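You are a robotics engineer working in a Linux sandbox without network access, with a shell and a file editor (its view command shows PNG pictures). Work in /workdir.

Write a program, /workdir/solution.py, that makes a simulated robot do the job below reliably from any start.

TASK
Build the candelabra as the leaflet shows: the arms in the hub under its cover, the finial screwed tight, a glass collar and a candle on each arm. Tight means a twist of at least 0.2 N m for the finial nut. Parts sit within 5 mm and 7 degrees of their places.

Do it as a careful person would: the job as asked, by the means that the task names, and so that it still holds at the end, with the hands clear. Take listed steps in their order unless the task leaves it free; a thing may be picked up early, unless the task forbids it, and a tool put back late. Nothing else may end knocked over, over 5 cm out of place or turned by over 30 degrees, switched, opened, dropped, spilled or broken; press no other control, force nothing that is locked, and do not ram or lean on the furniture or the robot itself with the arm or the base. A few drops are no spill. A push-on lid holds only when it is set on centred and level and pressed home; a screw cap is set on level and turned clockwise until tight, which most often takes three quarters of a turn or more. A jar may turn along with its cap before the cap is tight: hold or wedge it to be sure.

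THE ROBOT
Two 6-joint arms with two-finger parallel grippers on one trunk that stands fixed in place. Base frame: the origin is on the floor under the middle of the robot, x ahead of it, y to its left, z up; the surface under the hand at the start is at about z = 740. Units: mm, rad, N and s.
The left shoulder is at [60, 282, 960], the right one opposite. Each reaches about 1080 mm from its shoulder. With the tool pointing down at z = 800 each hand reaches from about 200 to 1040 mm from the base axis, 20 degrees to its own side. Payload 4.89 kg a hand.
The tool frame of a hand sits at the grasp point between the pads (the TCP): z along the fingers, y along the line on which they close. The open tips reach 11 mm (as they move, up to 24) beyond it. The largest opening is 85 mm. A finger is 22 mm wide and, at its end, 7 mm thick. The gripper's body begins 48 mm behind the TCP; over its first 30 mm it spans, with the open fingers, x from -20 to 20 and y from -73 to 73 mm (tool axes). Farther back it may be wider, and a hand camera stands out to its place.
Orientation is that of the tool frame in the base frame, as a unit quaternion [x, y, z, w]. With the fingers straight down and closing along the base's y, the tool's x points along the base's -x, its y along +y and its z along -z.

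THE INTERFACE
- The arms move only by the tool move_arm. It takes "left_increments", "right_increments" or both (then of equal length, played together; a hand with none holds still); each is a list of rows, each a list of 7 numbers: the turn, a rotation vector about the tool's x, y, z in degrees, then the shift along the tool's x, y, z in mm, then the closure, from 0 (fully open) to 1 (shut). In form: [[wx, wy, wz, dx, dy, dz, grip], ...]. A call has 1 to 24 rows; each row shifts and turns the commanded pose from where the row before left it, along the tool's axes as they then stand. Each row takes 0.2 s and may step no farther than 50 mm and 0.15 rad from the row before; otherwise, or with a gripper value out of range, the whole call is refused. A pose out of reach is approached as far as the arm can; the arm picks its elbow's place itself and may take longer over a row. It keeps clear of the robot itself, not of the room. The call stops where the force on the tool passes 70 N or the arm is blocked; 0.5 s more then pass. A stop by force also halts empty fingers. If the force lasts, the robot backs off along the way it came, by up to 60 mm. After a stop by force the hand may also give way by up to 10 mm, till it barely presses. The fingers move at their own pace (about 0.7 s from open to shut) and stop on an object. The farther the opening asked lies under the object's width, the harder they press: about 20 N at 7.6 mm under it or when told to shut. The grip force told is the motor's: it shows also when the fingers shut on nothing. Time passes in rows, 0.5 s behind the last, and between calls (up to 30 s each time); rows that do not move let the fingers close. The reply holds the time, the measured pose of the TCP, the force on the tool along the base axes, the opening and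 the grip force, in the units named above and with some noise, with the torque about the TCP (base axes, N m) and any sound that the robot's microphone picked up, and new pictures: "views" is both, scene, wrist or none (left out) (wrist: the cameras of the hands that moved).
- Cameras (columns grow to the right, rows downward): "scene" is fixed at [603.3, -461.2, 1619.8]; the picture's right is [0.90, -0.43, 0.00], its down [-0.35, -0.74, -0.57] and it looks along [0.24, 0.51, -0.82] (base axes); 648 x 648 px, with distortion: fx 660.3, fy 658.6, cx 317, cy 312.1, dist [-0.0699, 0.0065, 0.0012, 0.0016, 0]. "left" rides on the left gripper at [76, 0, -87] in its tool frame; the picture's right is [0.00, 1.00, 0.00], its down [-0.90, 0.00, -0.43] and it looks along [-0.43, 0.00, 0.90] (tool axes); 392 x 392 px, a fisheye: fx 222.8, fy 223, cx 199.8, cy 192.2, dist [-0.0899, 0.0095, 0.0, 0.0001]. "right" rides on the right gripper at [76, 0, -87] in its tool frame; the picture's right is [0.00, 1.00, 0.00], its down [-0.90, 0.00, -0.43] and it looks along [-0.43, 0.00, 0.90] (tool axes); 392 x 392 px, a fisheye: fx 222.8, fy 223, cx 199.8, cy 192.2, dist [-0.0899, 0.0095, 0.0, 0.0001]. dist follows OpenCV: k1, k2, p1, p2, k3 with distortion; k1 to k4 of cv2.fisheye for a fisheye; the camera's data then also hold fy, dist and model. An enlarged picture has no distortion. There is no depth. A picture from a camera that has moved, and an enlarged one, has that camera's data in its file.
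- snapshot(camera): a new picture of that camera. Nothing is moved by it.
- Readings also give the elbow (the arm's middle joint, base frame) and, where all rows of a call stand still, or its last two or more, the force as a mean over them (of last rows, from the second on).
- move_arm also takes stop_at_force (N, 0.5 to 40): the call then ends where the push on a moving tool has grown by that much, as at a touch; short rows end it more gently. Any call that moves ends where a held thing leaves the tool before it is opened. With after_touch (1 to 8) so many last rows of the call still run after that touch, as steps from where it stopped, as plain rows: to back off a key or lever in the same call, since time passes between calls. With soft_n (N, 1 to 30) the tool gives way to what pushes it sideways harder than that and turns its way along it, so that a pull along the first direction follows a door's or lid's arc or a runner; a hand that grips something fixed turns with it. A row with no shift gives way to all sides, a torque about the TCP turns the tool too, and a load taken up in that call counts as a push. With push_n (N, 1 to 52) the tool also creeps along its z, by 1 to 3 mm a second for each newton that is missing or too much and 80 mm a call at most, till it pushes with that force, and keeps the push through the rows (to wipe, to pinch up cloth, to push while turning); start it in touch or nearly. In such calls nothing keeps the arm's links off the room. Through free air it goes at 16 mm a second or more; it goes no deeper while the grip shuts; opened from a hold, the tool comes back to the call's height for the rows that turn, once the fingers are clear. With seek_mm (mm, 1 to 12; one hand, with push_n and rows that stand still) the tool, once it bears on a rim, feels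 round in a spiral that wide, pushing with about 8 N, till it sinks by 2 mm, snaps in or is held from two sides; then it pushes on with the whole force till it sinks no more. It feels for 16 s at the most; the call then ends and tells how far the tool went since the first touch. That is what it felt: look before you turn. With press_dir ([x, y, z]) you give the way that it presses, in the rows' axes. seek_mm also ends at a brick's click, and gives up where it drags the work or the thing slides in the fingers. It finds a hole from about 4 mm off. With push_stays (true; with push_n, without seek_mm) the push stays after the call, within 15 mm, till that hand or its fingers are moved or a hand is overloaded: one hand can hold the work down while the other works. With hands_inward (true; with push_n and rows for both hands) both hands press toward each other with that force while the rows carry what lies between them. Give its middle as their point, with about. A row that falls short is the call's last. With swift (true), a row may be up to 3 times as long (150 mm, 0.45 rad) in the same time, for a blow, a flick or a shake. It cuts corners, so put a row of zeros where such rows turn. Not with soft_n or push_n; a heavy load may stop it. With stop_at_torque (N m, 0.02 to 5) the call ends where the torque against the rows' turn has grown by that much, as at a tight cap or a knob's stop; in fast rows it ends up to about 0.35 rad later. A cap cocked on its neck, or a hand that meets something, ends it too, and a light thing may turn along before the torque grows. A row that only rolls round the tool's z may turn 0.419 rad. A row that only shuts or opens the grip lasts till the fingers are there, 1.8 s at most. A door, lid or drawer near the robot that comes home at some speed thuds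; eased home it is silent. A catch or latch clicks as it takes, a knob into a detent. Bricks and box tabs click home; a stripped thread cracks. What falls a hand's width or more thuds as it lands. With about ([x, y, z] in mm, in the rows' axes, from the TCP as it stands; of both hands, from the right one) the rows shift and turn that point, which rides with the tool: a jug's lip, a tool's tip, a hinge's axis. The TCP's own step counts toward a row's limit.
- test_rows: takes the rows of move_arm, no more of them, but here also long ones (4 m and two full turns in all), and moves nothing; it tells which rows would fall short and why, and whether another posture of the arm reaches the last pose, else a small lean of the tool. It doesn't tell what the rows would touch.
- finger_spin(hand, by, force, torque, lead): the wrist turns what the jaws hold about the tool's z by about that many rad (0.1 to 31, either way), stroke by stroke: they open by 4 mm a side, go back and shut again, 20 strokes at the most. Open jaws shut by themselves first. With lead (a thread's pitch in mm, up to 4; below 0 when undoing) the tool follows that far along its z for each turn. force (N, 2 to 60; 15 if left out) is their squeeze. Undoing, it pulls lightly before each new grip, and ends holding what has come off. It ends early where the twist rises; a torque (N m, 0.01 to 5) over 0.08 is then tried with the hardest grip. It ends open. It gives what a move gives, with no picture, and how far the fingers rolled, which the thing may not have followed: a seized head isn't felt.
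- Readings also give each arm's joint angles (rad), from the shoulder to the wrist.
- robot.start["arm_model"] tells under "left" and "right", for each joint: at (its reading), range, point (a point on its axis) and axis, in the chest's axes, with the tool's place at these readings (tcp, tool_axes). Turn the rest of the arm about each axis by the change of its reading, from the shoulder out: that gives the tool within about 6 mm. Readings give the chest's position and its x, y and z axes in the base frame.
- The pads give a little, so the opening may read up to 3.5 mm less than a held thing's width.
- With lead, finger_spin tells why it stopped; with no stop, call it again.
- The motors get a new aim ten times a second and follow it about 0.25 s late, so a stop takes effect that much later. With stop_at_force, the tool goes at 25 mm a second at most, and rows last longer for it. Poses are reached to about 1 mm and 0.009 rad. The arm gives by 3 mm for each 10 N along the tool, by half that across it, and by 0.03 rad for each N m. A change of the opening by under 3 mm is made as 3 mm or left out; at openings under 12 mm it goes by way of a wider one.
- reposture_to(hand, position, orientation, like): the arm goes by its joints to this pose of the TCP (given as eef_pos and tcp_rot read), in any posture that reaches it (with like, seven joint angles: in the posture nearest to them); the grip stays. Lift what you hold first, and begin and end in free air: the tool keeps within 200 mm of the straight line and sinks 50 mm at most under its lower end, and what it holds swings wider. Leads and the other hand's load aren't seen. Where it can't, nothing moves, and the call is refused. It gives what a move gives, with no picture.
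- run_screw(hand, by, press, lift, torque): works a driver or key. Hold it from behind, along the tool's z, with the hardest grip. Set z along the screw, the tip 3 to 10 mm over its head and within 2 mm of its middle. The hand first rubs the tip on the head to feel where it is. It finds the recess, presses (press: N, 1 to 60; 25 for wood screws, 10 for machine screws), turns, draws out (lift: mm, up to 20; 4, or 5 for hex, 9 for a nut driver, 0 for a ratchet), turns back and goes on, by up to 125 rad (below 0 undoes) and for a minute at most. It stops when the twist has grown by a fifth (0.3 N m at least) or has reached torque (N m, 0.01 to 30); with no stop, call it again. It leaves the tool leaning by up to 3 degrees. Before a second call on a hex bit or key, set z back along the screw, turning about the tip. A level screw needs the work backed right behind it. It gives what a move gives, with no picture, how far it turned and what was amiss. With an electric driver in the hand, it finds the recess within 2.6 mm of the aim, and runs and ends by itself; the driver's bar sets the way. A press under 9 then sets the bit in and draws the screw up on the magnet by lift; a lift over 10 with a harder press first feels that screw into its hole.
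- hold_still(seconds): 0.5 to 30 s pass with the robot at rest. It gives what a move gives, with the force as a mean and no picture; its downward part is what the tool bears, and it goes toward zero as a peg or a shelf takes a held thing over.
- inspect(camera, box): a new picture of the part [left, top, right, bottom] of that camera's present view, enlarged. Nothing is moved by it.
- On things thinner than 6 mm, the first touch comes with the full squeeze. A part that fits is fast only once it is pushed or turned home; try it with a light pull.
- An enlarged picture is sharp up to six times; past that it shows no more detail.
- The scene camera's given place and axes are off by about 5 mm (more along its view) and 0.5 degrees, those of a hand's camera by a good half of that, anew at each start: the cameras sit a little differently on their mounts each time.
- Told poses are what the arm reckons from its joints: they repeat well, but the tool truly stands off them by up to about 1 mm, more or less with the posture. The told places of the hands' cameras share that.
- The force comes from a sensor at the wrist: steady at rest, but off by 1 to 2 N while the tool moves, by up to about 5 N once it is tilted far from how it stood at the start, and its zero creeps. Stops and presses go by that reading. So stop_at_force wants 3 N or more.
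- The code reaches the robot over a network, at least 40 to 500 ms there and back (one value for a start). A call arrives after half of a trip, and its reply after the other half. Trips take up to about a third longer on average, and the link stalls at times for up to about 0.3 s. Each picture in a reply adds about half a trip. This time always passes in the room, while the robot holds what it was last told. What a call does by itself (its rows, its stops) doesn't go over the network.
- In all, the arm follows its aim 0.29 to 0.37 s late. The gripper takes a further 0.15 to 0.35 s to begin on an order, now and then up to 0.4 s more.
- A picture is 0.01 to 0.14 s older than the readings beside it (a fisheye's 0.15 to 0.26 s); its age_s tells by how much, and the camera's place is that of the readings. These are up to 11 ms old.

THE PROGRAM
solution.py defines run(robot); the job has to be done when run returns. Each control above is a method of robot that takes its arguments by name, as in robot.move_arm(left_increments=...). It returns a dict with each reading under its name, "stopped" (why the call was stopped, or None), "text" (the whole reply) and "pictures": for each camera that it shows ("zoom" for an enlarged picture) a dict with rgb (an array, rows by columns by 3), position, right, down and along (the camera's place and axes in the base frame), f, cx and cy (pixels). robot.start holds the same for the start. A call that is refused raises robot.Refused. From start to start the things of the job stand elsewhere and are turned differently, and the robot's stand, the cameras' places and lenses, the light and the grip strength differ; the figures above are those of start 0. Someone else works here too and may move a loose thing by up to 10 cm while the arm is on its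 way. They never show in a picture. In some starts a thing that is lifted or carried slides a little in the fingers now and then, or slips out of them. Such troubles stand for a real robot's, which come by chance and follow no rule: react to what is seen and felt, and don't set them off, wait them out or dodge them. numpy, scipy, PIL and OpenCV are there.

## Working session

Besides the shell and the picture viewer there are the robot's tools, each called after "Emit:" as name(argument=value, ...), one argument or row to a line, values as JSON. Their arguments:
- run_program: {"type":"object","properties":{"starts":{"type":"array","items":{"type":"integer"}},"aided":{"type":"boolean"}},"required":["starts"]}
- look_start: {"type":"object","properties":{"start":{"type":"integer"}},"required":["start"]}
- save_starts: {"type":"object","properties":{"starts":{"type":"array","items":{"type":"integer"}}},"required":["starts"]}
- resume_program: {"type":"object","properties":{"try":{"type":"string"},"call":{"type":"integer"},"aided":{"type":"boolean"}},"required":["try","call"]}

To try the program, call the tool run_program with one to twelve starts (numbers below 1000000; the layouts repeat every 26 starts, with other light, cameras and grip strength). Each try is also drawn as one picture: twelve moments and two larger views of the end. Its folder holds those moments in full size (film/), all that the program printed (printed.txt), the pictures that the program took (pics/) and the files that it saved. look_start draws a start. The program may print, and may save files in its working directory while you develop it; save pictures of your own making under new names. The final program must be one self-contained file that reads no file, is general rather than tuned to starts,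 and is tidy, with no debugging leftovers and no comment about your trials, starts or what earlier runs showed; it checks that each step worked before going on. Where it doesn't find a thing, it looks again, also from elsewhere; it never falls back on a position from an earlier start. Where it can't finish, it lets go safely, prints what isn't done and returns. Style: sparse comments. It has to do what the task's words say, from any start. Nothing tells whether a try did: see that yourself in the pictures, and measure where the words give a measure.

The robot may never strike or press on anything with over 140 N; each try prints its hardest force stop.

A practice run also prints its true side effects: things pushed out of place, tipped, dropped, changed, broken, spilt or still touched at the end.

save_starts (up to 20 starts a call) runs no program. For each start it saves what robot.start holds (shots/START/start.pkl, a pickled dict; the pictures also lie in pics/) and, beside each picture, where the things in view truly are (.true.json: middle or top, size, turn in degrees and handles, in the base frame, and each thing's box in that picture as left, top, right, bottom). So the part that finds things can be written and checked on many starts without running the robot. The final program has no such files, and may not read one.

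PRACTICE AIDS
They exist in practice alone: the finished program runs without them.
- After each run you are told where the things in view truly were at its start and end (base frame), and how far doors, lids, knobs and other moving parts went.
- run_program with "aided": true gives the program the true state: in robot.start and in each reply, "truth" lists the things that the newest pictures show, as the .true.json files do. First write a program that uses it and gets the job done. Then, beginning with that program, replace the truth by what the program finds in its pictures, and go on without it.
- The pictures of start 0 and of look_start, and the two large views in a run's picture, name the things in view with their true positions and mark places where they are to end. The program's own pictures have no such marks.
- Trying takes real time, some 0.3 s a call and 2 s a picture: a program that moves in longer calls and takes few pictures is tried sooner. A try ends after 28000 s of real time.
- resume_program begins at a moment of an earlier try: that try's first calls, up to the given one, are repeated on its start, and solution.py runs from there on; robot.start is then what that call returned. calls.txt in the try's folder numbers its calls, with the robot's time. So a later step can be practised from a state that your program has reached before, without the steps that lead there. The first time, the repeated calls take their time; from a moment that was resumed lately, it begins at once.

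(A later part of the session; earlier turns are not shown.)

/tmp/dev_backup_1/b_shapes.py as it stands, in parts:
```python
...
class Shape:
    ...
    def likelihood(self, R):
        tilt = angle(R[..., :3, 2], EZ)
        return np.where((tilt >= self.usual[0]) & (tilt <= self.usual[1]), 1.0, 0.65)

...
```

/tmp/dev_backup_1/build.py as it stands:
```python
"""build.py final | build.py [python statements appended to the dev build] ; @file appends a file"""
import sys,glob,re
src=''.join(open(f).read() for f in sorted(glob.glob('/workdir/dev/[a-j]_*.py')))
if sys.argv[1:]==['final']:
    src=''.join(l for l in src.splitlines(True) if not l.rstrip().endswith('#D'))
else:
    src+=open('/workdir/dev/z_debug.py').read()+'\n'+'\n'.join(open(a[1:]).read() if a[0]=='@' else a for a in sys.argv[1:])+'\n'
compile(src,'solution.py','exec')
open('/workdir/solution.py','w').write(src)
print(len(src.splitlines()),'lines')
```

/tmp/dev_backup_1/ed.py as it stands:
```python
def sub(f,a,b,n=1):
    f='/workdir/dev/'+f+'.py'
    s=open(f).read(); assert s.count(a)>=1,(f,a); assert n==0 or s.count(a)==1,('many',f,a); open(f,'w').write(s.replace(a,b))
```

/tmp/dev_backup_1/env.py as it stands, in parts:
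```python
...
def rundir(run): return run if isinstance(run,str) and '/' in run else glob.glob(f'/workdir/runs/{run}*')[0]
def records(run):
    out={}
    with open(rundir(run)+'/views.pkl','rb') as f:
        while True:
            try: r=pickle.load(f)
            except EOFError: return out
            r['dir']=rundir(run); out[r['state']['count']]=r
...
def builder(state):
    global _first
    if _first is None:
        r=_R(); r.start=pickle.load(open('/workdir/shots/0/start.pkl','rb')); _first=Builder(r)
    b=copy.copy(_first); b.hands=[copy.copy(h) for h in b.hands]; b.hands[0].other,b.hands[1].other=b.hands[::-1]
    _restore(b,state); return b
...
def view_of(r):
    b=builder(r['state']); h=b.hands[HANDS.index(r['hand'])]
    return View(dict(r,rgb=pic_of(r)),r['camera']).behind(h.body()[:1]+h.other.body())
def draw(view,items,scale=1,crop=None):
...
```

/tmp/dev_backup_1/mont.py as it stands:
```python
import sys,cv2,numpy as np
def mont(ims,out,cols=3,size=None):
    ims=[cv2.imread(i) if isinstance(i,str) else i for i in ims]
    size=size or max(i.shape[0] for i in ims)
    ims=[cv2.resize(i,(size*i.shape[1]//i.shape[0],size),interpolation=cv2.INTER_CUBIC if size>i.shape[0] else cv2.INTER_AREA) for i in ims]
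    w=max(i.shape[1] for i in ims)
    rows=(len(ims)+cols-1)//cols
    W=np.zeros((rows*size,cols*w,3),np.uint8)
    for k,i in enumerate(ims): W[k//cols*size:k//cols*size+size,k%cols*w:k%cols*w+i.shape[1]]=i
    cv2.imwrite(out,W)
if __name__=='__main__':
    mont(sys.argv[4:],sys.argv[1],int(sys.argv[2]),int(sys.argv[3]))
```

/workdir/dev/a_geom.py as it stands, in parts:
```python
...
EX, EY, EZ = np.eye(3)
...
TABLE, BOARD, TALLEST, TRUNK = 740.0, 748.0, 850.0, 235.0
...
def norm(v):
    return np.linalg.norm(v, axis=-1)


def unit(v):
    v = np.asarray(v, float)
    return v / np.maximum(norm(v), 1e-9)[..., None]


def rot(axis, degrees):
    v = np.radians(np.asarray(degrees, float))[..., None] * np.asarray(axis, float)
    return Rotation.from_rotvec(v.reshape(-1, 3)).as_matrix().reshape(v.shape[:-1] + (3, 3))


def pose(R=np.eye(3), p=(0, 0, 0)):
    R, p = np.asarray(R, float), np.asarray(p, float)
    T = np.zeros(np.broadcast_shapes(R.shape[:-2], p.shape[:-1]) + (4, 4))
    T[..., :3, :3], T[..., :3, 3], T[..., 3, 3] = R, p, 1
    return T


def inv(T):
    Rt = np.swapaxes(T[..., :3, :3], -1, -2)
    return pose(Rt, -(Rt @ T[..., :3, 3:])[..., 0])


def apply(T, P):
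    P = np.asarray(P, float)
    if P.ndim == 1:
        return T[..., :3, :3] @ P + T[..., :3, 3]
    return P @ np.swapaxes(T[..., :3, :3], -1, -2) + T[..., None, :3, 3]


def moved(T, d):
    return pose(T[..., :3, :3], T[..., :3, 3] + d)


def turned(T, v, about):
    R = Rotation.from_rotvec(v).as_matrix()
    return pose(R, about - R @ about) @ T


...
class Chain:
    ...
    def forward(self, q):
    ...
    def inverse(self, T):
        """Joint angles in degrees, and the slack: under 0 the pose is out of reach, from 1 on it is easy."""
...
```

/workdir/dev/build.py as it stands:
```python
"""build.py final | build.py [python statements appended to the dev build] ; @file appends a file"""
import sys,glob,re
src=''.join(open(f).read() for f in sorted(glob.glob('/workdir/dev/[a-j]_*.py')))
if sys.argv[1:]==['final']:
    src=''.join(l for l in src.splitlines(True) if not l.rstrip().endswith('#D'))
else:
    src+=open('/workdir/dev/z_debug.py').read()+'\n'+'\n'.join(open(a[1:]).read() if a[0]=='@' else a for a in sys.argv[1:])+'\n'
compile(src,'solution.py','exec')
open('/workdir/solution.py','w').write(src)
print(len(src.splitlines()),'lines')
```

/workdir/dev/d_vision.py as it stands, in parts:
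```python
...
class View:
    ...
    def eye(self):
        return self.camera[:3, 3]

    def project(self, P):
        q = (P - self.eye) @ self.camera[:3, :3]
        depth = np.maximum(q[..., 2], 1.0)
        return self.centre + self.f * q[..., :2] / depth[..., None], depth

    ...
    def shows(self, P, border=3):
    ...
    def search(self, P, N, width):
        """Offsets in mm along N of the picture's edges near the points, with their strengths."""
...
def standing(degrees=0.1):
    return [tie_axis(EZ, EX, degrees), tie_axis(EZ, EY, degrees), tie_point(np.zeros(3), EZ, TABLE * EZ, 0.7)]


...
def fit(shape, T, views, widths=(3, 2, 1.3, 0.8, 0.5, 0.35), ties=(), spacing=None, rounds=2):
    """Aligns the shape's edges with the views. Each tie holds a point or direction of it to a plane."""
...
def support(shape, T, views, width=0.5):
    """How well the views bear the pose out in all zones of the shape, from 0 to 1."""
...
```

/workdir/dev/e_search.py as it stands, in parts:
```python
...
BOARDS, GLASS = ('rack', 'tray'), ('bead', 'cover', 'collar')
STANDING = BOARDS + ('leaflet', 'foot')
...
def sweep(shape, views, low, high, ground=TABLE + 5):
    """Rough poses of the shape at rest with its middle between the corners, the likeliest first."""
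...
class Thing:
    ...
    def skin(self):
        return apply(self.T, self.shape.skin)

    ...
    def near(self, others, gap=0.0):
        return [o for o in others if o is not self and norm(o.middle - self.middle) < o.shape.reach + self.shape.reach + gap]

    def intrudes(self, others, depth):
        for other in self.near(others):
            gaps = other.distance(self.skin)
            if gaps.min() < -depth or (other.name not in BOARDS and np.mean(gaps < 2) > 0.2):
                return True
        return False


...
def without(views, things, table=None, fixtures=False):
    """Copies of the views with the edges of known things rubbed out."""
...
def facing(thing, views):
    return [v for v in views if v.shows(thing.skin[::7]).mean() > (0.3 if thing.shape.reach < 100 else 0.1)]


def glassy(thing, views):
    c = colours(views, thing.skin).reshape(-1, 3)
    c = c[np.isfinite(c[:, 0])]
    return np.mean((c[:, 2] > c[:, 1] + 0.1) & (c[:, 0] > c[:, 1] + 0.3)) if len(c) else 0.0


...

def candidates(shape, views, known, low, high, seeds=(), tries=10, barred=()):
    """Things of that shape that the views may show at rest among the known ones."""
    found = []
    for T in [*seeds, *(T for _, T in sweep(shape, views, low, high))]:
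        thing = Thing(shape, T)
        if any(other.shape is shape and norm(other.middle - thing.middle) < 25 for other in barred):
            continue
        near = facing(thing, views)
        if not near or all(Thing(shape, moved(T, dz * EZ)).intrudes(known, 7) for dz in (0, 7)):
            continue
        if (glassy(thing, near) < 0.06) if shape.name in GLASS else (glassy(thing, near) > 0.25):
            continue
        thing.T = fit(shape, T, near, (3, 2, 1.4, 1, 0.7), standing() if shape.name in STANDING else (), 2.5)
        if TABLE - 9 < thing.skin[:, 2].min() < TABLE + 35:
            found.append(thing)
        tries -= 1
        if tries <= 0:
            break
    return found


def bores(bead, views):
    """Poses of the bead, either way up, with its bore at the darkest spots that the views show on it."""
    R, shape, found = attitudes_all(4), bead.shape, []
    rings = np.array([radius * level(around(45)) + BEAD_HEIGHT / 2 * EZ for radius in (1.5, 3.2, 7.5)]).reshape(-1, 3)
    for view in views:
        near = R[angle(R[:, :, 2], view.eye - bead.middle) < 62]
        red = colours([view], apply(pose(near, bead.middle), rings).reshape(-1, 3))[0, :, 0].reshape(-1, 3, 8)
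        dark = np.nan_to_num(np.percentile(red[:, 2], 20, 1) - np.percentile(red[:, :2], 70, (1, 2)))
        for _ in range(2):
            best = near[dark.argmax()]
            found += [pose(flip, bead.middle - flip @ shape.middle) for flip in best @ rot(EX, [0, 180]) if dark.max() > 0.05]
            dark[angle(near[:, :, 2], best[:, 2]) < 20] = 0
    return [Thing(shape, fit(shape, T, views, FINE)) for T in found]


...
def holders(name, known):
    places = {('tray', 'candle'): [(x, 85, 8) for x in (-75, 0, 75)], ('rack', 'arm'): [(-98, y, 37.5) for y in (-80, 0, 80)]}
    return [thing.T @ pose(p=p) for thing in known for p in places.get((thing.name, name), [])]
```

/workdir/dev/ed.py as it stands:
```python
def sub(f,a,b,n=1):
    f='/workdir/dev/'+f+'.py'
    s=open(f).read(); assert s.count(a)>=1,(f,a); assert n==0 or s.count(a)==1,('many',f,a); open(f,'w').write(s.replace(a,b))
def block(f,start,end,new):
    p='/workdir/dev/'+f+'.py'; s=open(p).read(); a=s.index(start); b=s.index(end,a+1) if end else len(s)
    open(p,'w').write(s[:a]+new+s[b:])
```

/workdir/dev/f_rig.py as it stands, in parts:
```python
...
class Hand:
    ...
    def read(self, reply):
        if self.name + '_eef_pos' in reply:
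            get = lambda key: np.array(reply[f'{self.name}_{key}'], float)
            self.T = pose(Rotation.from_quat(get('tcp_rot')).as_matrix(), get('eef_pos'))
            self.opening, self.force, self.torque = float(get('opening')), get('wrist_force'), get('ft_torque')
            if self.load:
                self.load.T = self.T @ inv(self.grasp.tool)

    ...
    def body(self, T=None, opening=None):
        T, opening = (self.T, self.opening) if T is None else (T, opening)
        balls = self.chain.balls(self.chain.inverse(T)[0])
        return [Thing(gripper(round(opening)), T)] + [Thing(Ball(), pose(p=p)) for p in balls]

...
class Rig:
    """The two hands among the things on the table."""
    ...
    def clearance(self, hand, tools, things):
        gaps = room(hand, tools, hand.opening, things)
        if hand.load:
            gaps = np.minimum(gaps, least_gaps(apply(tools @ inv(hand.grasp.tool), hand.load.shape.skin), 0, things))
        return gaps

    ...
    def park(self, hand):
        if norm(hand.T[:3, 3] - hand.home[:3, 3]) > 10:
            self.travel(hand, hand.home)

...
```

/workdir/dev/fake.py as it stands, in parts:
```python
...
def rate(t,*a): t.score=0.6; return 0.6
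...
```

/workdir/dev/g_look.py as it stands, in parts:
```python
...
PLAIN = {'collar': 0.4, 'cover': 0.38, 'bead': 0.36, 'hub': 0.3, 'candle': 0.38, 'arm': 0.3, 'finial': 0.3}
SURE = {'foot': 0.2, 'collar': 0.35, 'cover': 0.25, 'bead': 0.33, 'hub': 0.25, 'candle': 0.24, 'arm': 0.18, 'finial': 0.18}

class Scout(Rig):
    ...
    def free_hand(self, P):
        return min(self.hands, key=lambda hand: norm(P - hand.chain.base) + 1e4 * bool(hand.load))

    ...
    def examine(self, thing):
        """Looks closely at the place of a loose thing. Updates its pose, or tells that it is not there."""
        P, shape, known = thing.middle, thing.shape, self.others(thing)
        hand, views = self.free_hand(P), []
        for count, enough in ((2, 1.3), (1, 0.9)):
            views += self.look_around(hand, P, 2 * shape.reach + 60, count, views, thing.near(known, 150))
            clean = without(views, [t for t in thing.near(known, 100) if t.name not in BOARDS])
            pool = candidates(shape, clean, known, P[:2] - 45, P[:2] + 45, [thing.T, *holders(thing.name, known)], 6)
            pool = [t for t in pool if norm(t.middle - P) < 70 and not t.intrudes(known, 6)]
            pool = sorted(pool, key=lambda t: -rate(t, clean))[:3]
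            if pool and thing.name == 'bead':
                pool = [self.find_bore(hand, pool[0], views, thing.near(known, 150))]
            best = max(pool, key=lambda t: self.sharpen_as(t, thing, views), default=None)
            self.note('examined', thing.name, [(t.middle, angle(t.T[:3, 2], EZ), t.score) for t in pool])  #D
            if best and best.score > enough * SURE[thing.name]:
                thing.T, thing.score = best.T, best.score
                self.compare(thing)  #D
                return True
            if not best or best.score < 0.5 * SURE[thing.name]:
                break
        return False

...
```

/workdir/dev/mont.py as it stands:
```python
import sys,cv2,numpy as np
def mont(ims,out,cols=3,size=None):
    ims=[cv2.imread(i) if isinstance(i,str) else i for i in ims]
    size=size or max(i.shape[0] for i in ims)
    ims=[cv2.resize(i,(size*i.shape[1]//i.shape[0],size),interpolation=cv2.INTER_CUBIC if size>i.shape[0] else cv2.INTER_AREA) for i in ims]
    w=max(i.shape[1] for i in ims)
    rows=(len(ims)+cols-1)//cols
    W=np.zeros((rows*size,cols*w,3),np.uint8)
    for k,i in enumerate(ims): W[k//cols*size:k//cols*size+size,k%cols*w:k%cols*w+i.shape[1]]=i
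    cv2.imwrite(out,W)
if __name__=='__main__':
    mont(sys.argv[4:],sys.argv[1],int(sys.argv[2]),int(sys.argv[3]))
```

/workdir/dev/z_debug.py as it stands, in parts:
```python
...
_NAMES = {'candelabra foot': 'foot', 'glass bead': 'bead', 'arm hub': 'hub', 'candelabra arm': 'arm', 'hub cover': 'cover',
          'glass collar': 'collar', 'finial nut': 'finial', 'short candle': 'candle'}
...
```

View /workdir/m1.png

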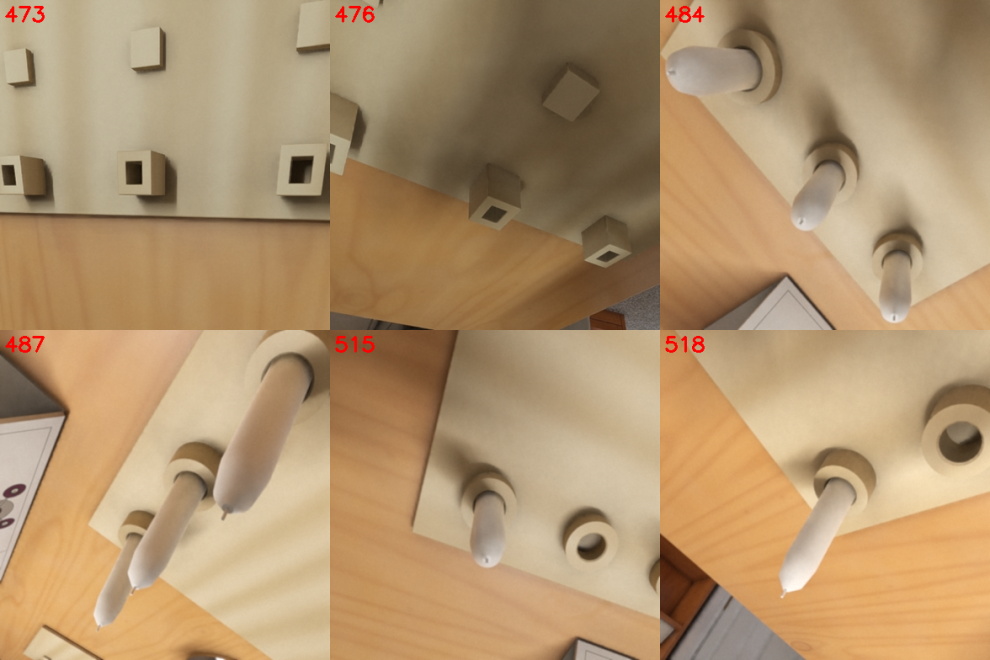

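```bash
cd /workdir; grep "^  52" runs/022_start3/log.txt | cut -c1-250; python3 - <<'E'
exec(open('/workdir/dev/env.py').read())
R=records('022_start3'); ims=[]
P=np.array([848,48,761.])
for k in [k for k in R if 4<k<34 and k not in (18,19)]:
    v=view_of(R[k])
    if v.shows(P[None])[0]: ims.append(cv2.getRectSubPix(v.rgb[...,::-1].copy(),(150,150),tuple(v.project(P)[0])))
for k in [k for k in R if 47<=k<=52 or 77<=k<=84]: ims.append(draw(view_of(R[k]),[]))
print([(t[0],t[1][:3,3]) for t in R[52]['state']['things']])
mont(ims,'/workdir/m1.png',4,280)
E
```

```text
  52   148s examined finial (([835.78 42.34 764.22], 6.05, 0.07), ([836.17 40.74 763.93], 10.31, 0.09), ([843.78 49.68 757.91], 83.34, 0.07))
  52   149s found finial [694.31 626.09 760.04] 0.11
[('leaflet', array([1003.15,  209.65,  740.77])), ('rack', array([828.74, 516.75, 741.16])), ('tray', array([801.81, -62.3 , 741.3 ])), ('foot', array([880.36, 222.72, 742.73])), ('collar', array([ 712.68, -175.6 ,  747.14])), ('collar', array([ 796.34, -147.  ,  748.27])), ('collar', array([826.3 , -57.12, 748.48])), ('bead', array([632.12, 403.94, 765.29])), ('cover', array([700.16,  -6.35, 749.88])), ('hub', array([854.64, 384.64, 749.27])), ('candle', array([885.91, -67.72, 749.33])), ('candle', array([ 881.46, -143.09,  749.59])), ('candle', array([889.89,   6.61, 750.05])), ('arm', array([727.46, 651.46, 755.49])), ('arm', array([797.44, 518.42, 774.51])), ('arm', array([858.88, 537.96, 754.92]))]
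```

View /workdir/m1.png

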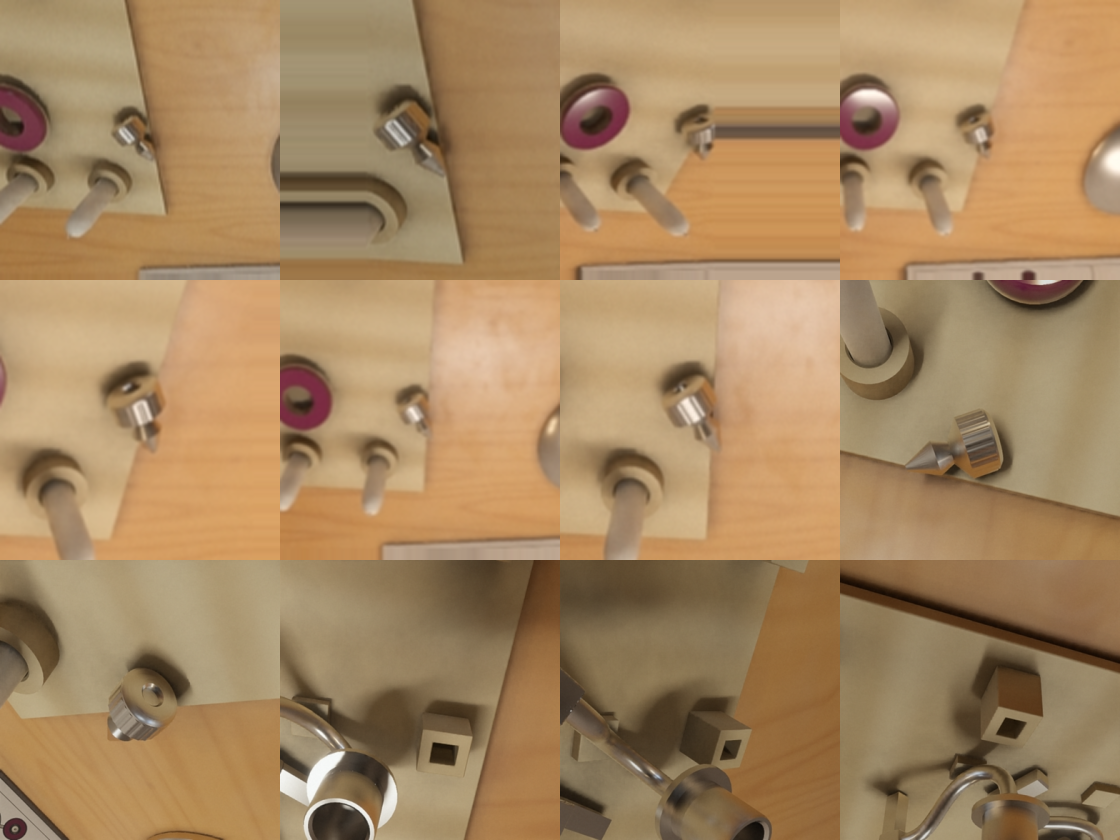

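```bash
cd /workdir; cat > /tmp/r1.py <<'E'
exec(open('/workdir/dev/env.py').read())
R=records('022_start3'); V=[view_of(R[k]) for k in R if 47<=k<=52]
b=builder(R[52]['state']); sh=b.kit['finial']
true=Thing(sh,pose(rot(EZ,28+90)@rot(EX,90))); true.T=moved(true.T,(848,48,761.5)-true.middle); print(true.T[:3,2])
true.T=fit(sh,true.T,V); print(true.middle,true.T[:3,2],rate(true,V),[support(sh,true.T,[v]) for v in V], support(sh,true.T,V,.45))
P=np.array([835.58,42.51,770.28]); thing=Thing(sh,pose(p=P))
clean=without(V,[t for t in thing.near(b.things,100) if t.name not in BOARDS])
print(rate(true,clean))
for g in (745,748):
    print(g)
    for s,T in sweep(sh,clean,P[:2]-45,P[:2]+45,g)[:6]:
        t=Thing(sh,T); m=t.middle; t.T=fit(sh,T,clean,(3,2,1.4,1,.7),(),2.5); print(round(s,3),m,T[:3,2],'->',t.middle,t.T[:3,2],round(rate(t,clean),2))
E
python3 /tmp/r1.py; sed -n '/def glimpse/,/^$/p;/def likelihood/,/^$/p;/def finish/,/^$/p' dev/b_shapes.py
```

```text
[0.88 0.47 0.  ]
[848.12  47.82 762.14] [0.87 0.49 0.01] 0.4069116374027741 [np.float64(0.3631842278587761), np.float64(0.3747923682163033)] 0.3895460363361953
0.4069116374027741
745
0.211 [844.58  48.51 758.75] [0.77 0.64 0.  ] -> [843.33  48.67 756.55] [ 0.72  0.69 -0.01] 0.09
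0.165 [826.58  30.51 763.65] [-0.73 -0.61  0.31] -> [826.1   32.1  762.29] [-0.68 -0.63  0.37] 0.05
0.143 [835.58  42.51 767.62] [0.21 0.12 0.97] -> [835.68  42.7  765.8 ] [0.09 0.12 0.99] 0.1
0.142 [877.58  -2.49 755.38] [-0.32 -0.87 -0.37] -> [879.33  -4.73 752.56] [-0.43 -0.85 -0.31] 0.1
0.096 [850.58  51.51 767.62] [0.   0.24 0.97] -> [845.11  49.02 769.67] [0.28 0.31 0.91] 0.06
0.081 [877.58  36.51 755.38] [ 0.   -0.93 -0.37] -> [873.61  33.33 757.09] [-0.2  -0.91 -0.35] 0.05
748
0.209 [844.58  48.51 761.75] [0.77 0.64 0.  ] -> [848.08  47.88 762.08] [0.87 0.49 0.01] 0.4
0.165 [832.58  33.51 758.38] [-0.32 -0.87 -0.37] -> [830.79  34.6  759.07] [-0.56 -0.78 -0.29] 0.09
0.132 [835.58  39.51 769.  ] [0. 0. 1.] -> [836.53  40.77 766.19] [ 0.14 -0.08  0.99] 0.1
0.127 [877.58  -2.49 758.38] [-0.32 -0.87 -0.37] -> [878.26  -4.58 754.37] [-0.48 -0.84 -0.25] 0.09
0.101 [877.58  12.51 766.65] [0.17 0.94 0.31] -> [881.14  15.04 764.92] [-0.14  0.86  0.5 ] 0.12
0.087 [871.58  33.51 758.38] [ 0.   -0.93 -0.37] -> [870.83  32.73 759.42] [-0.12 -0.91 -0.39] 0.06
    def finish(self, **facts):
        self.__dict__.update(facts)
        skin = np.concatenate(self.skins)
        self.skin = skin[np.unique(np.round(skin / (2 * self.step)), axis=0, return_index=True)[1]]
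        self.middle = (skin.min(0) + skin.max(0)) / 2
        self.reach = norm(skin - self.middle).max()
        self.pairs = np.concatenate(self.pairs) if self.pairs else np.zeros((0, 2, 6))
        self.offsets = np.sum(self.pairs[..., :3] * self.pairs[..., 3:], -1)
        self.normals = np.ascontiguousarray(self.pairs[..., 3:].reshape(-1, 3))
        self.creases = np.concatenate(self.creases)
        self.strides = np.cumsum(np.minimum(1.2 + 0.15 * np.arange(40), 3.5))
        self.strides = self.strides[self.strides < 2 * self.reach, None]
        return self

    def likelihood(self, R):
        tilt = angle(R[..., :3, 2], EZ)
        return np.where((tilt >= self.usual[0]) & (tilt <= self.usual[1]), 1.0, 0.65)

    def glimpse(self, direction):
        """An equal number of edge points and normals from each zone, as seen from afar."""
        key = tuple(np.round(direction * 6).astype(int))
        if key not in self.glimpses:
            P, N, weight, _ = self.edges(self.middle + 500 * unit(key), 2.0)
            zone, picks = self.zone(P), []
            for k in range(3):
                share = weight * (zone == k) if np.sum(zone == k) > 4 else weight
                picks.append(np.searchsorted(np.cumsum(share), (np.arange(PROBES) + 0.3 + 0.2 * k) / PROBES * share.sum()))
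            self.glimpses[key] = np.array([P[picks] - self.middle, N[picks]]).reshape(2, -1, 3)
        return self.glimpses[key]
```

```bash
cd /workdir; cat > /tmp/r2.py <<'E'
exec(open('/workdir/dev/env.py').read())
R=records('022_start5'); ims=[]
ks=[k for k in R if 209<=k<=216]; V=[view_of(R[k]) for k in ks]
b=builder(R[221]['state']); sh=b.kit['arm']
t=min([t for t in b.things if t.name=='arm'],key=lambda t:norm(t.middle-(810,301,770)))
print(ks,t.middle,[support(sh,t.T,[v],.45) for v in V])
rng=np.random.default_rng(0); res=[]
for i in range(20):
    T=moved(turned(t.T,rng.normal(0,.08,3),t.middle),rng.normal(0,2.5,3)); T=fit(sh,T,V,(3,2,1.4,1,.7,.5),(),2.5); res.append((support(sh,T,V,.45),T))
res.sort(key=lambda r:-r[0])
for s,T in res[:8]: print(round(s,2),apply(T,sh.middle),T[:3,2],T[:3,0])
mont([draw(v,[(sh,T)]) for T in (t.T,res[0][1]) for v in V],'/workdir/m1.png',3,420)
E
python3 /tmp/r2.py
```

```text
[210, 213, 216] [809.37 301.45 766.97] [np.float64(0.1060735412758806), np.float64(0.131659530319026), np.float64(0.16848954103157984)]
0.39 [809.47 301.14 770.28] [-0.79  0.61  0.01] [-0.6  -0.79 -0.14]
0.39 [809.47 301.14 770.28] [-0.79  0.61  0.01] [-0.6  -0.79 -0.14]
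0.39 [809.47 301.14 770.28] [-0.79  0.61  0.01] [-0.6  -0.79 -0.14]
0.39 [809.47 301.14 770.28] [-0.79  0.61  0.01] [-0.6  -0.79 -0.14]
0.39 [809.47 301.14 770.28] [-0.79  0.61  0.01] [-0.6  -0.79 -0.14]
0.39 [809.47 301.14 770.28] [-0.79  0.61  0.01] [-0.6  -0.79 -0.14]
0.39 [809.47 301.14 770.28] [-0.79  0.61  0.01] [-0.6  -0.79 -0.14]
0.18 [809.4  301.52 767.01] [-0.8  0.6  0. ] [-0.6  -0.8  -0.03]
```

View /workdir/m1.png

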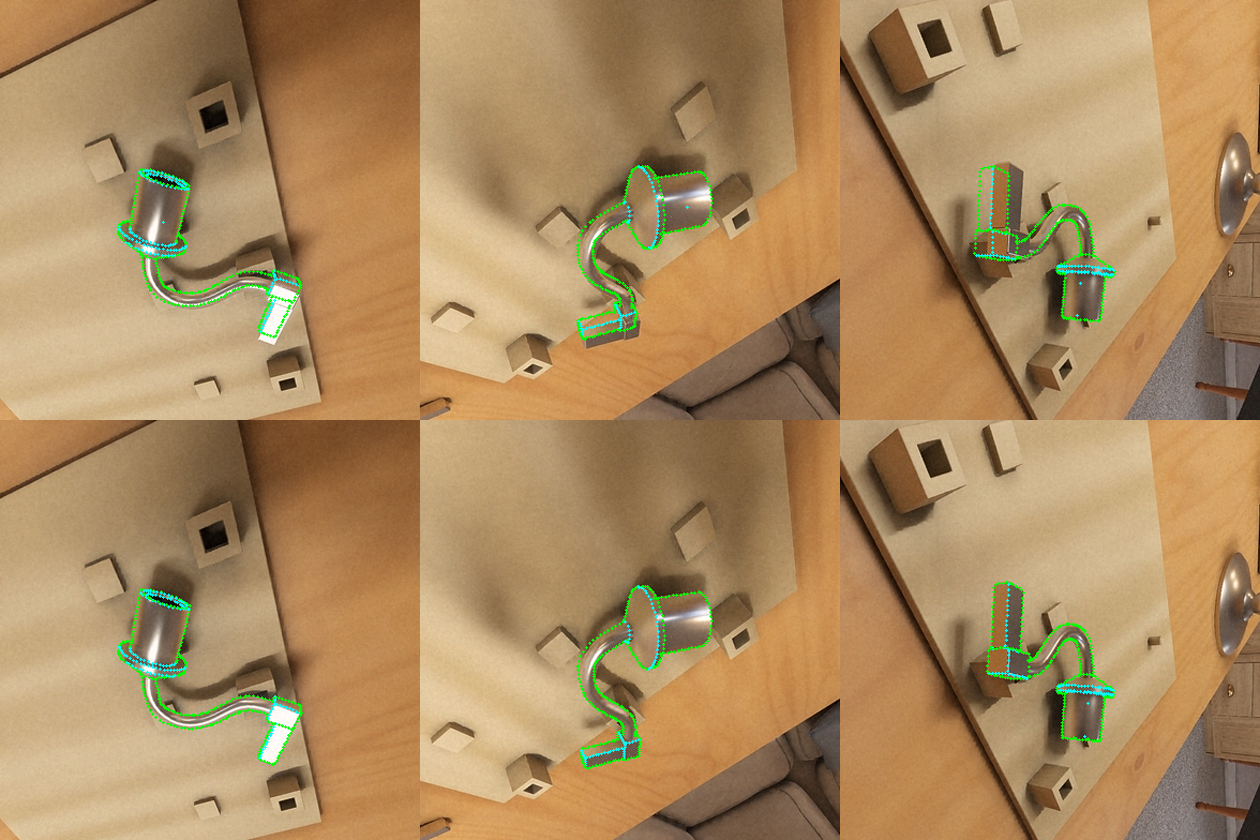

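```bash
cd /workdir; python3 - <<'E'
exec(open('/workdir/dev/ed.py').read())
block('e_search',"def candidates(","def bores(",'''def refit(shape, T, views, enough, jolts):
    """The best fit from the pose, and from poses near it or near that fit for as long as it isn't good enough."""
    best, chance = (-1, T), np.random.default_rng(0)
    for k in range(jolts + 1):
        start = (T, best[1])[k % 2]
        if k:
            start = moved(turned(start, chance.normal(0, 0.09, 3), apply(start, shape.middle)), chance.normal((0, 0, 1.5), 2.5))
        found = fit(shape, start, views, (3, 2, 1.4, 1, 0.7), standing() if shape.name in STANDING else (), 2.5)
        best = max(best, (support(shape, found, views, 0.7), found), key=lambda pair: pair[0])
        if best[0] >= enough:
            break
    return best


def candidates(shape, views, known, low, high, seeds=(), tries=10, barred=(), enough=0.0):
    """Things of that shape that the views may show at rest among the known ones."""
    found, jolts = [], 14
    for T in [*seeds, *(T for _, T in sweep(shape, views, low, high))]:
        thing = Thing(shape, T)
        if any(other.shape is shape and norm(other.middle - thing.middle) < 25 for other in barred):
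            continue
        near = facing(thing, views)
        if not near or all(Thing(shape, moved(T, dz * EZ)).intrudes(known, 7) for dz in (0, 7)):
            continue
        if (glassy(thing, near) < 0.06) if shape.name in GLASS else (glassy(thing, near) > 0.25):
            continue
        score, thing.T = refit(shape, T, near, enough, jolts)
        if TABLE - 9 < thing.skin[:, 2].min() < TABLE + 35:
            found.append(thing)
        tries, jolts = tries - 1, 0 if score >= enough else max(jolts - 3, 0)
        if tries <= 0:
            break
    return found


''')
sub('g_look',"[thing.T, *holders(thing.name, known)], 6)","seeds, 6, enough=1.5 * SURE[thing.name])")
sub('g_look',"""        hand, views = self.free_hand(P), []
""","""        hand, views = self.free_hand(P), []
        seeds = [thing.T] + [T for T in holders(thing.name, known) if norm(T[:2, 3] - P[:2]) < 60]
""")
sub('g_look',"'candle': 0.24, 'arm': 0.18, 'finial': 0.18}","'candle': 0.24, 'arm': 0.22, 'finial': 0.24}")
E
cat > dev/reexamine.py <<'E'
"""replays the close looks of runs: reexamine.py names run..."""
exec(open('/workdir/dev/env.py').read())
import re
Rig.note=lambda *a: None
for run in sys.argv[2:]:
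    R=records(run); L=open(rundir(run)+'/log.txt').read().splitlines(); ks=sorted(R); done=set(); last=None; out=[]
    for i,l in enumerate(L):
        w=l.split()
        if w[2]=='found': last=np.array(re.search(r'\[(.*)\]',l)[1].split(),float)
        if w[2]!='examined' or w[3] not in sys.argv[1] or w[3]=='on': continue
        c=int(w[0]); j=ks.index(c)
        if ks[j-1] in done: continue
        done.add(c); cs=[ks[j-1],c]
        if i+1<len(L) and L[i+1].split()[2:4]==['examined',w[3]] and int(L[i+1].split()[0])==ks[j+1]: cs.append(ks[j+1])
        V=[view_of(R[k]) for k in cs]; b=builder(R[cs[0]]['state'])
        rays=[unit(v.rays(v.size/2)) for v in V]; A=[np.eye(3)-np.outer(r,r) for r in rays]
        P=np.linalg.solve(sum(A),sum(a@v.eye for a,v in zip(A,V)))
        mine=[t for t in b.things if t.name==w[3] and norm(t.middle-P)<35]
        if mine: t=min(mine,key=lambda t:norm(t.middle-P))
        else:
            sh=b.kit[w[3]]; t=Thing(sh,pose(p=(last if last is not None and norm(last-P)<40 else P)-sh.middle))
        it=iter([V[:2],V[2:3]]); b.look_around=lambda *a,**k: next(it,[])
        t0=time.time(); ok=b.examine(t)
        tr=[x['centre'] for k in cs for x in R[k]['truth'] if _NAMES.get(x['name'])==w[3]]
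        err=min([norm(t.middle-x) for x in tr],default=999)
        out.append(f"{c}{w[3][:2]}:{'Y' if ok else 'n'}"+(f"{t.score:.2f}" if ok else '')+f"/{err:.0f}/{time.time()-t0:.0f}s")
    print(run,' '.join(out),flush=True)
E
(python3 dev/reexamine.py arm,finial,candle 022_start3 019_start2 020 > /tmp/f1.txt & python3 dev/reexamine.py arm,finial,candle 022_start4 022_start5 021 > /tmp/f2.txt; wait; cat /tmp/f1.txt /tmp/f2.txt)
```

```text
022_start3 40ar:Y0.35/1/6s 46ar:Y0.30/1/7s 52fi:Y0.39/1/2s 58fi:n/598/3s 64fi:n/465/2s 74fi:n/260/2s 81fi:n/556/6s 171ar:n/58/7s 203ar:Y0.31/1/3s 248ar:Y0.33/1/3s 320fi:n/565/3s 338fi:n/552/2s 347fi:n/566/2s 356fi:n/578/2s 365fi:n/594/6s 374fi:n/617/5s 413fi:Y0.39/1/1s 549ca:Y0.39/1/2s 585ca:Y0.42/1/1s 625ca:Y0.42/1/1s
019_start2 40ar:Y0.34/0/4s 46fi:n/794/6s 55fi:n/792/5s 61fi:n/769/2s 67fi:n/789/2s 73fi:Y0.42/1/1s 167ar:n/35/6s 203ar:Y0.36/1/2s 255ar:Y0.33/1/2s 332fi:Y0.38/2/1s 356fi:Y0.32/1/1s 384fi:Y0.33/1/1s 393fi:Y0.33/1/2s 399fi:n/66/2s 408fi:n/71/2s 417fi:n/69/2s 454fi:Y0.32/1/1s 460fi:Y0.33/1/1s 660ca:Y0.45/1/1s 687ca:Y0.50/1/1s 739ca:Y0.43/1/1s
020 40ar:Y0.33/0/5s 46fi:n/793/3s 55fi:n/791/7s 65fi:Y0.42/1/1s 172ar:n/36/7s 205ar:Y0.36/1/2s 250ar:Y0.33/0/2s 320fi:Y0.39/1/1s
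022_start4 52ar:Y0.31/1/8s 58ar:Y0.33/0/5s 64ar:n/202/7s 70ar:Y0.29/1/7s 77fi:Y0.42/0/2s 162ar:Y0.29/1/2s 208ar:n/48/7s 252ar:Y0.30/1/2s 324fi:Y0.43/1/1s 455ca:Y0.41/0/1s 491ca:n/40/2s 523ca:Y0.38/0/1s
022_start5 47ar:Y0.36/1/4s 53ar:Y0.29/1/7s 59ar:Y0.42/1/6s 68fi:n/556/2s 74fi:n/505/2s 81fi:Y0.40/2/1s 167ar:Y0.34/1/2s 213ar:Y0.38/1/2s 262ar:Y0.35/1/2s 336fi:Y0.44/2/1s 497ca:Y0.37/2/1s 533ca:Y0.41/2/1s 568ca:Y0.42/2/1s
021 54fi:n/246/2s 60fi:Y0.40/1/1s 145ar:Y0.33/1/2s 176ar:n/39/7s 207ar:Y0.38/1/2s 280fi:Y0.35/1/1s 292fi:Y0.43/1/1s 425ca:n/597/5s 443ca:Y0.27/619/5s 452ca:n/544/2s 458ca:n/599/2s 467ca:n/592/2s 476ca:n/612/6s 487ca:Y0.37/1/2s 518ca:Y0.40/0/1s 549ca:n/425/6s 569ca:Y0.39/1/1s
```

```bash
cd /workdir; python3 - <<'E'
s=open('dev/reexamine.py').read()
s=s.replace("norm(t.middle-P)<35]","norm(t.middle-P)<65]").replace("""+f"/{err:.0f}/{time.time()-t0:.0f}s")""","""+(f"({support(t.shape,t.T,without(V,[o for o in t.near(b.things,100)],b.table,True),.45):.2f})" if ok else '')+f"/{err:.0f}")""")
open('dev/reexamine.py','w').write(s)
E
(python3 dev/reexamine.py arm,finial,candle 022_start3 019_start2  > /tmp/f1.txt & python3 dev/reexamine.py arm,finial,candle 022_start4 022_start5 021 > /tmp/f2.txt; wait; cat /tmp/f1.txt /tmp/f2.txt | sed 's/ [0-9]*..:n\/[0-9][0-9][0-9]//g')
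```

```text
022_start3 40ar:Y0.35(0.32)/1 46ar:Y0.30(0.28)/1 52fi:Y0.39(0.39)/1 171ar:Y0.37(0.34)/1 203ar:Y0.31(0.31)/1 248ar:Y0.33(0.32)/1 413fi:Y0.39(0.39)/1 549ca:Y0.39(0.16)/1 585ca:Y0.42(0.23)/1 625ca:Y0.42(0.26)/1
019_start2 40ar:Y0.34(0.32)/0 73fi:Y0.42(0.40)/1 167ar:Y0.34(0.33)/1 203ar:Y0.36(0.33)/1 255ar:Y0.33(0.31)/1 332fi:Y0.38(0.35)/2 356fi:Y0.32(0.50)/1 384fi:Y0.33(0.49)/1 393fi:Y0.33(0.51)/1 399fi:n/66 408fi:n/71 417fi:n/69 454fi:Y0.32(0.49)/1 460fi:Y0.33(0.51)/1 660ca:Y0.45(0.21)/1 687ca:Y0.50(0.19)/1 739ca:Y0.43(0.29)/1
022_start4 52ar:Y0.31(0.31)/1 58ar:Y0.33(0.32)/0 70ar:Y0.29(0.28)/1 77fi:Y0.42(0.42)/0 162ar:Y0.29(0.28)/1 208ar:Y0.28(0.25)/1 252ar:Y0.30(0.29)/1 324fi:Y0.43(0.42)/1 455ca:Y0.41(0.21)/0 491ca:Y0.43(0.18)/0 523ca:Y0.38(0.12)/0
022_start5 47ar:Y0.36(0.36)/1 53ar:Y0.29(0.29)/1 59ar:Y0.42(0.31)/1 81fi:Y0.40(0.39)/2 167ar:Y0.34(0.34)/1 213ar:Y0.38(0.31)/1 262ar:Y0.35(0.35)/1 336fi:Y0.44(0.44)/2 497ca:Y0.37(0.16)/2 533ca:Y0.41(0.22)/2 568ca:Y0.42(0.22)/2
021 60fi:Y0.40(0.39)/1 145ar:Y0.33(0.27)/1 176ar:Y0.37(0.37)/2 207ar:Y0.38(0.34)/1 280fi:Y0.35(0.33)/1 292fi:Y0.43(0.43)/1 443ca:Y0.27(0.00)/619 487ca:Y0.37(0.23)/1 518ca:Y0.40(0.33)/0 569ca:Y0.39(0.29)/1
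```

```bash
cd /workdir; python3 - <<'E'
exec(open('/workdir/dev/ed.py').read())
sub('g_look',"""            pool = [t for t in pool if norm(t.middle - P) < 70 and not t.intrudes(known, 6)]
""","""            bare = without(views, thing.near(known, 100), self.table, fixtures=True)
            pool = [t for t in pool if norm(t.middle - P) < 70 and not t.intrudes(known, 6) and rate(t, bare) > 0.05]
""")
sub('g_look',"if best and best.score > enough * SURE[thing.name]:","if best and best.score > enough * SURE[thing.name] * shape.likelihood(best.T):")
exec(open('/workdir/dev/env.py').read())
b=builder(pickle.load(open('/workdir/runs/022_start3/state_619.pkl','rb')))
for h in b.hands:
    print(h.name,h.load,h.T[:3,3],h.T[:3,2],h.T[:3,0],h.chain.inverse(h.T)); print(h.chain.forward(h.joints)[1])
h=b.hands[0]; print(b.clearance(h,h.T[None],h.other.body()))
cam=apply(h.T,[(90,0,-117),(0,0,-185),(-58,0,-129)]); print(cam)
E
awk '$1>=608 && $1<=626' runs/022_start3/log.txt | cut -c1-150; grep -h "robot's body\|out of reach" runs/022*/trace.txt | cut -c1-260
```

```text
left None [796.2 -72.4 865.8] [ 0.65  0.54 -0.54] [0.41 0.35 0.84] (array([  37.95,   66.45,   48.47,  133.25,  145.46, -111.73]), np.float64(0.5015218794795637))
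[[ 367.43  180.4  1129.78]
 [ 647.75  -38.23  964.59]
 [ 564.73 -144.68  964.59]
 [ 639.58 -203.06  996.04]]
right None [ 562.5 -469.4 1083.5] [ 0. -0. -1.] [-1. -0.  0.] (array([-21.02,  -0.16,  98.91,  98.83,  90.21, -21.25]), np.float64(2.711449595182125))
[[  59.08 -419.57 1385.  ]
 [ 420.72 -558.57 1325.35]
 [ 469.16 -432.56 1325.35]
 [ 562.5  -468.43 1325.5 ]]
[25.]
[[ 757.5  -104.33 1004.62]
 [ 676.47 -172.28  965.36]
 [ 688.86 -162.18  886.34]]
 608   997s lowered 0.92 [0.50 -1.10 1.20] [0.18 0.03 0.00]
 612  1002s confirm candle [-0.27 0.63 0.39] [-0.04 1.27 -0.06] 0.35
 612  1002s    truth candle at [659.86 298.55 916.27] err [0.86 0.55 -0.73] tilt 2.73 2 yaw 74.26 -20.00
 613  1004s CHECKPOINT step 13 t= 1320.10
 619  1013s TROUBLE the left arm did not get there: None
 619  1013s CHECKPOINT trouble 13 t= 1335.20
 625  1020s examined candle (([892.20 6.46 796.07], 0.00, 0.42), ([892.19 6.44 796.05], 0.00, 0.42), ([892.19 6.44 796.04], 0.00, 0.42))
 625  1020s    truth candle at [892.20 6.46 796.07] err [0.20 -0.54 1.07] tilt 0.00 0 yaw -0.00 -94.00
 625  1020s take candle right (18, 0.00, (12, 345)) 44 15.00 15.00
618 t=1333.5 move_arm {'left_increments': 11} [795.9, -72.8, 866.1] [1.0, -2.9, -0.9] [0.18, 0.0, 0.26] 85.2  left hand out of reach, approached as far as the arm can: row 10 (row 10: the arm would meet the robot's body; short by 3.0 mm and 0.0 rad) | left joi
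```

```bash
cd /workdir; cat > dev/exp8.py <<'E'
import re
def EXPERIMENT(b, extra):
    for h in b.hands: b.park(h)
    def scan(h, Q):
        P = np.concatenate([h.T[None], h.chain.forward(np.array(Q, float))[0]])
        S = inv(P[:-1]) @ P[1:]
        rows = np.c_[np.degrees(Rotation.from_matrix(S[:, :3, :3]).as_rotvec()), S[:, :3, 3], np.zeros(len(S))].tolist()
        try: t = b.robot.test_rows(**{h.name + '_increments': rows})['text']
        except Exception as e: return 'refused ' + str(e)[:80]
        open('tests.txt', 'a').write(t + '\n=====\n')
        m = re.search(r'row (\d+): ([^;]*)', t)
        return f'{np.array(Q[int(m[1]) - 1])} {m[2][:45]}' if m else 'ok ' + t[:0]
    for h in b.hands:
        for q2 in (0, 15, 30, 40, 50, 58, 66, 75, 85):
            q3 = {0: 85, 15: 70, 30: 55}.get(q2, 35)
            print(h.name, q2, scan(h, [(q1, q2, q3, q2 + q3, 90, 0) for q1 in range(10, 79, 3)]))
    h = b.hands[1]
    for q1 in (0, 20, 35, 48):
        for q2 in (20, 45):
            print('fold', q1, q2, scan(h, [(q1, q2, q3, q2 + q3 + 50, 90, 0) for q3 in range(90, 159, 3)]))
E
python3 dev/build.py @dev/exp8.py
```

```text
2166 lines
```

Emit:
run_program(
  starts=[3],
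  aided=true,
)

```text
start 3: the program ran to its end; ended at 11 s after 28 calls; force stops 0; side effects: none; picture: runs/023_start3/film.png
truly, at the start (base frame, mm): candelabra foot middle [881.0, 223.0, 821.0], turned -162.0 degrees; glass bead middle [654.0, 409.0, 764.0], turned -73.0 degrees; hub cover middle [702.0, -6.0, 759.0], turned -130.0 degrees; arm hub middle [852.0, 380.0, 766.0], turned 29.0 degrees; candelabra arm middle [688.0, 624.0, 756.0], turned -138.0 degrees; glass collar middle [713.0, -176.0, 758.0], turned -8.0 degrees; short candle middle [892.0, 7.0, 795.0], turned -94.0 degrees; candelabra arm middle [828.0, 552.0, 783.0], turned 47.0 degrees; glass collar middle [827.0, -57.0, 758.0], turned -23.0 degrees; short candle middle [887.0, -68.0, 795.0], turned -94.0 degrees; candelabra arm middle [891.0, 505.0, 761.0], turned -38.0 degrees; glass collar middle [797.0, -147.0, 758.0], turned -94.0 degrees; short candle middle [882.0, -143.0, 795.0], turned -94.0 degrees; finial nut middle [848.0, 48.0, 761.0], turned 28.0 degrees; parts board middle [802.0, -63.0, 752.0], turned -94.0 degrees
truly, at the end (base frame, mm): candelabra foot middle [881.0, 223.0, 821.0], turned -162.0 degrees; glass bead middle [654.0, 409.0, 764.0], turned -73.0 degrees; hub cover middle [702.0, -6.0, 759.0], turned -130.0 degrees; arm hub middle [852.0, 380.0, 766.0], turned 29.0 degrees; candelabra arm middle [688.0, 624.0, 756.0], turned -138.0 degrees; glass collar middle [713.0, -176.0, 758.0], turned -8.0 degrees; short candle middle [892.0, 7.0, 795.0], turned -94.0 degrees; candelabra arm middle [828.0, 552.0, 783.0], turned 47.0 degrees; glass collar middle [827.0, -57.0, 758.0], turned -23.0 degrees; short candle middle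 [887.0, -68.0, 795.0], turned -94.0 degrees; candelabra arm middle [891.0, 505.0, 761.0], turned -38.0 degrees; glass collar middle [797.0, -147.0, 758.0], turned -94.0 degrees; short candle middle [882.0, -143.0, 795.0], turned -94.0 degrees; finial nut middle [848.0, 48.0, 761.0], turned 28.0 degrees; parts board middle [828.0, 517.0, 754.0], turned -99.0 degrees
left 0 ok 
left 15 [67 15 70 85 90  0] the arm would meet the other arm
left 30 [64 30 55 85 90  0] the arm would meet the other arm
left 40 [64 40 35 75 90  0] the arm would meet the other arm
left 50 [70 50 35 85 90  0] the arm would meet the other arm
left 58 [70 58 35 93 90  0] the arm would meet the other arm
left 66 [ 70  66  35 101  90   0] the arm would meet the other arm
left 75 [ 70  75  35 110  90   0] the arm would meet the other arm
left 85 [ 70  85  35 120  90   0] the arm would meet the robot's body
right 0 ok 
right 15 [67 15 70 85 90  0] the arm would meet the other arm
right 30 [64 30 55 85 90  0] the arm would meet the other arm
right 40 [64 40 35 75 90  0] the arm would meet the other arm
right 50 [70 50 35 85 90  0] the arm would meet the other arm
right 58 [70 58 35 93 90  0] the arm would meet the other arm
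right 66 [ 70  66  35 101  90   0] the arm would meet the other arm
right 75 [ 70  75  35 110  90   0] the arm would meet the other arm
right 85 [ 70  85  35 120  90   0] the arm would meet the robot's body
fold 0 20 ok 
fold 0 45 ok 
fold 20 20 ok 
fold 20 45 ok 
fold 35 20 ok 
fold 35 45 ok 
fold 48 20 ok 
fold 48 45 [ 48  45 150 245  90   0] the arm would meet the robot's body
BUILT 0 9s
```

```bash
cd /workdir; python3 - <<'E'
s=open('dev/exp8.py').read()
s=s[:s.index("    for h in b.hands:\n        for q2")].replace("f'{np.array(Q[int(m[1]) - 1])} {m[2][:45]}' if m else 'ok ' + t[:0]","f'{Q[int(m[1]) - 1][4]}{\"\" if \"body\" in m[2] else \"?\"}' if m else '-'")
s+='''    h = b.hands[1]
    for q4 in (30, 70, 110, 150, 190, 230):
        for rng in (range(100, 168, 3), range(80, 12, -3)):
            print(q4, ' '.join(scan(h, [(0, 30, 70, q4, q5, q6) for q5 in rng]) for q6 in (-170, -140, -115, -90, -65, -35, 0, 45, 90, 135)))
    h = b.hands[0]
    print('left', ' '.join(scan(h, [(0, 30, 70, 110, q5, q6) for q5 in range(100, 168, 3)]) for q6 in (-170, -140, -115, -90, -65, -35, 0, 45, 90, 135)))
'''
open('dev/exp8.py','w').write(s)
E
python3 dev/build.py @dev/exp8.py
```

```text
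2164 lines
```

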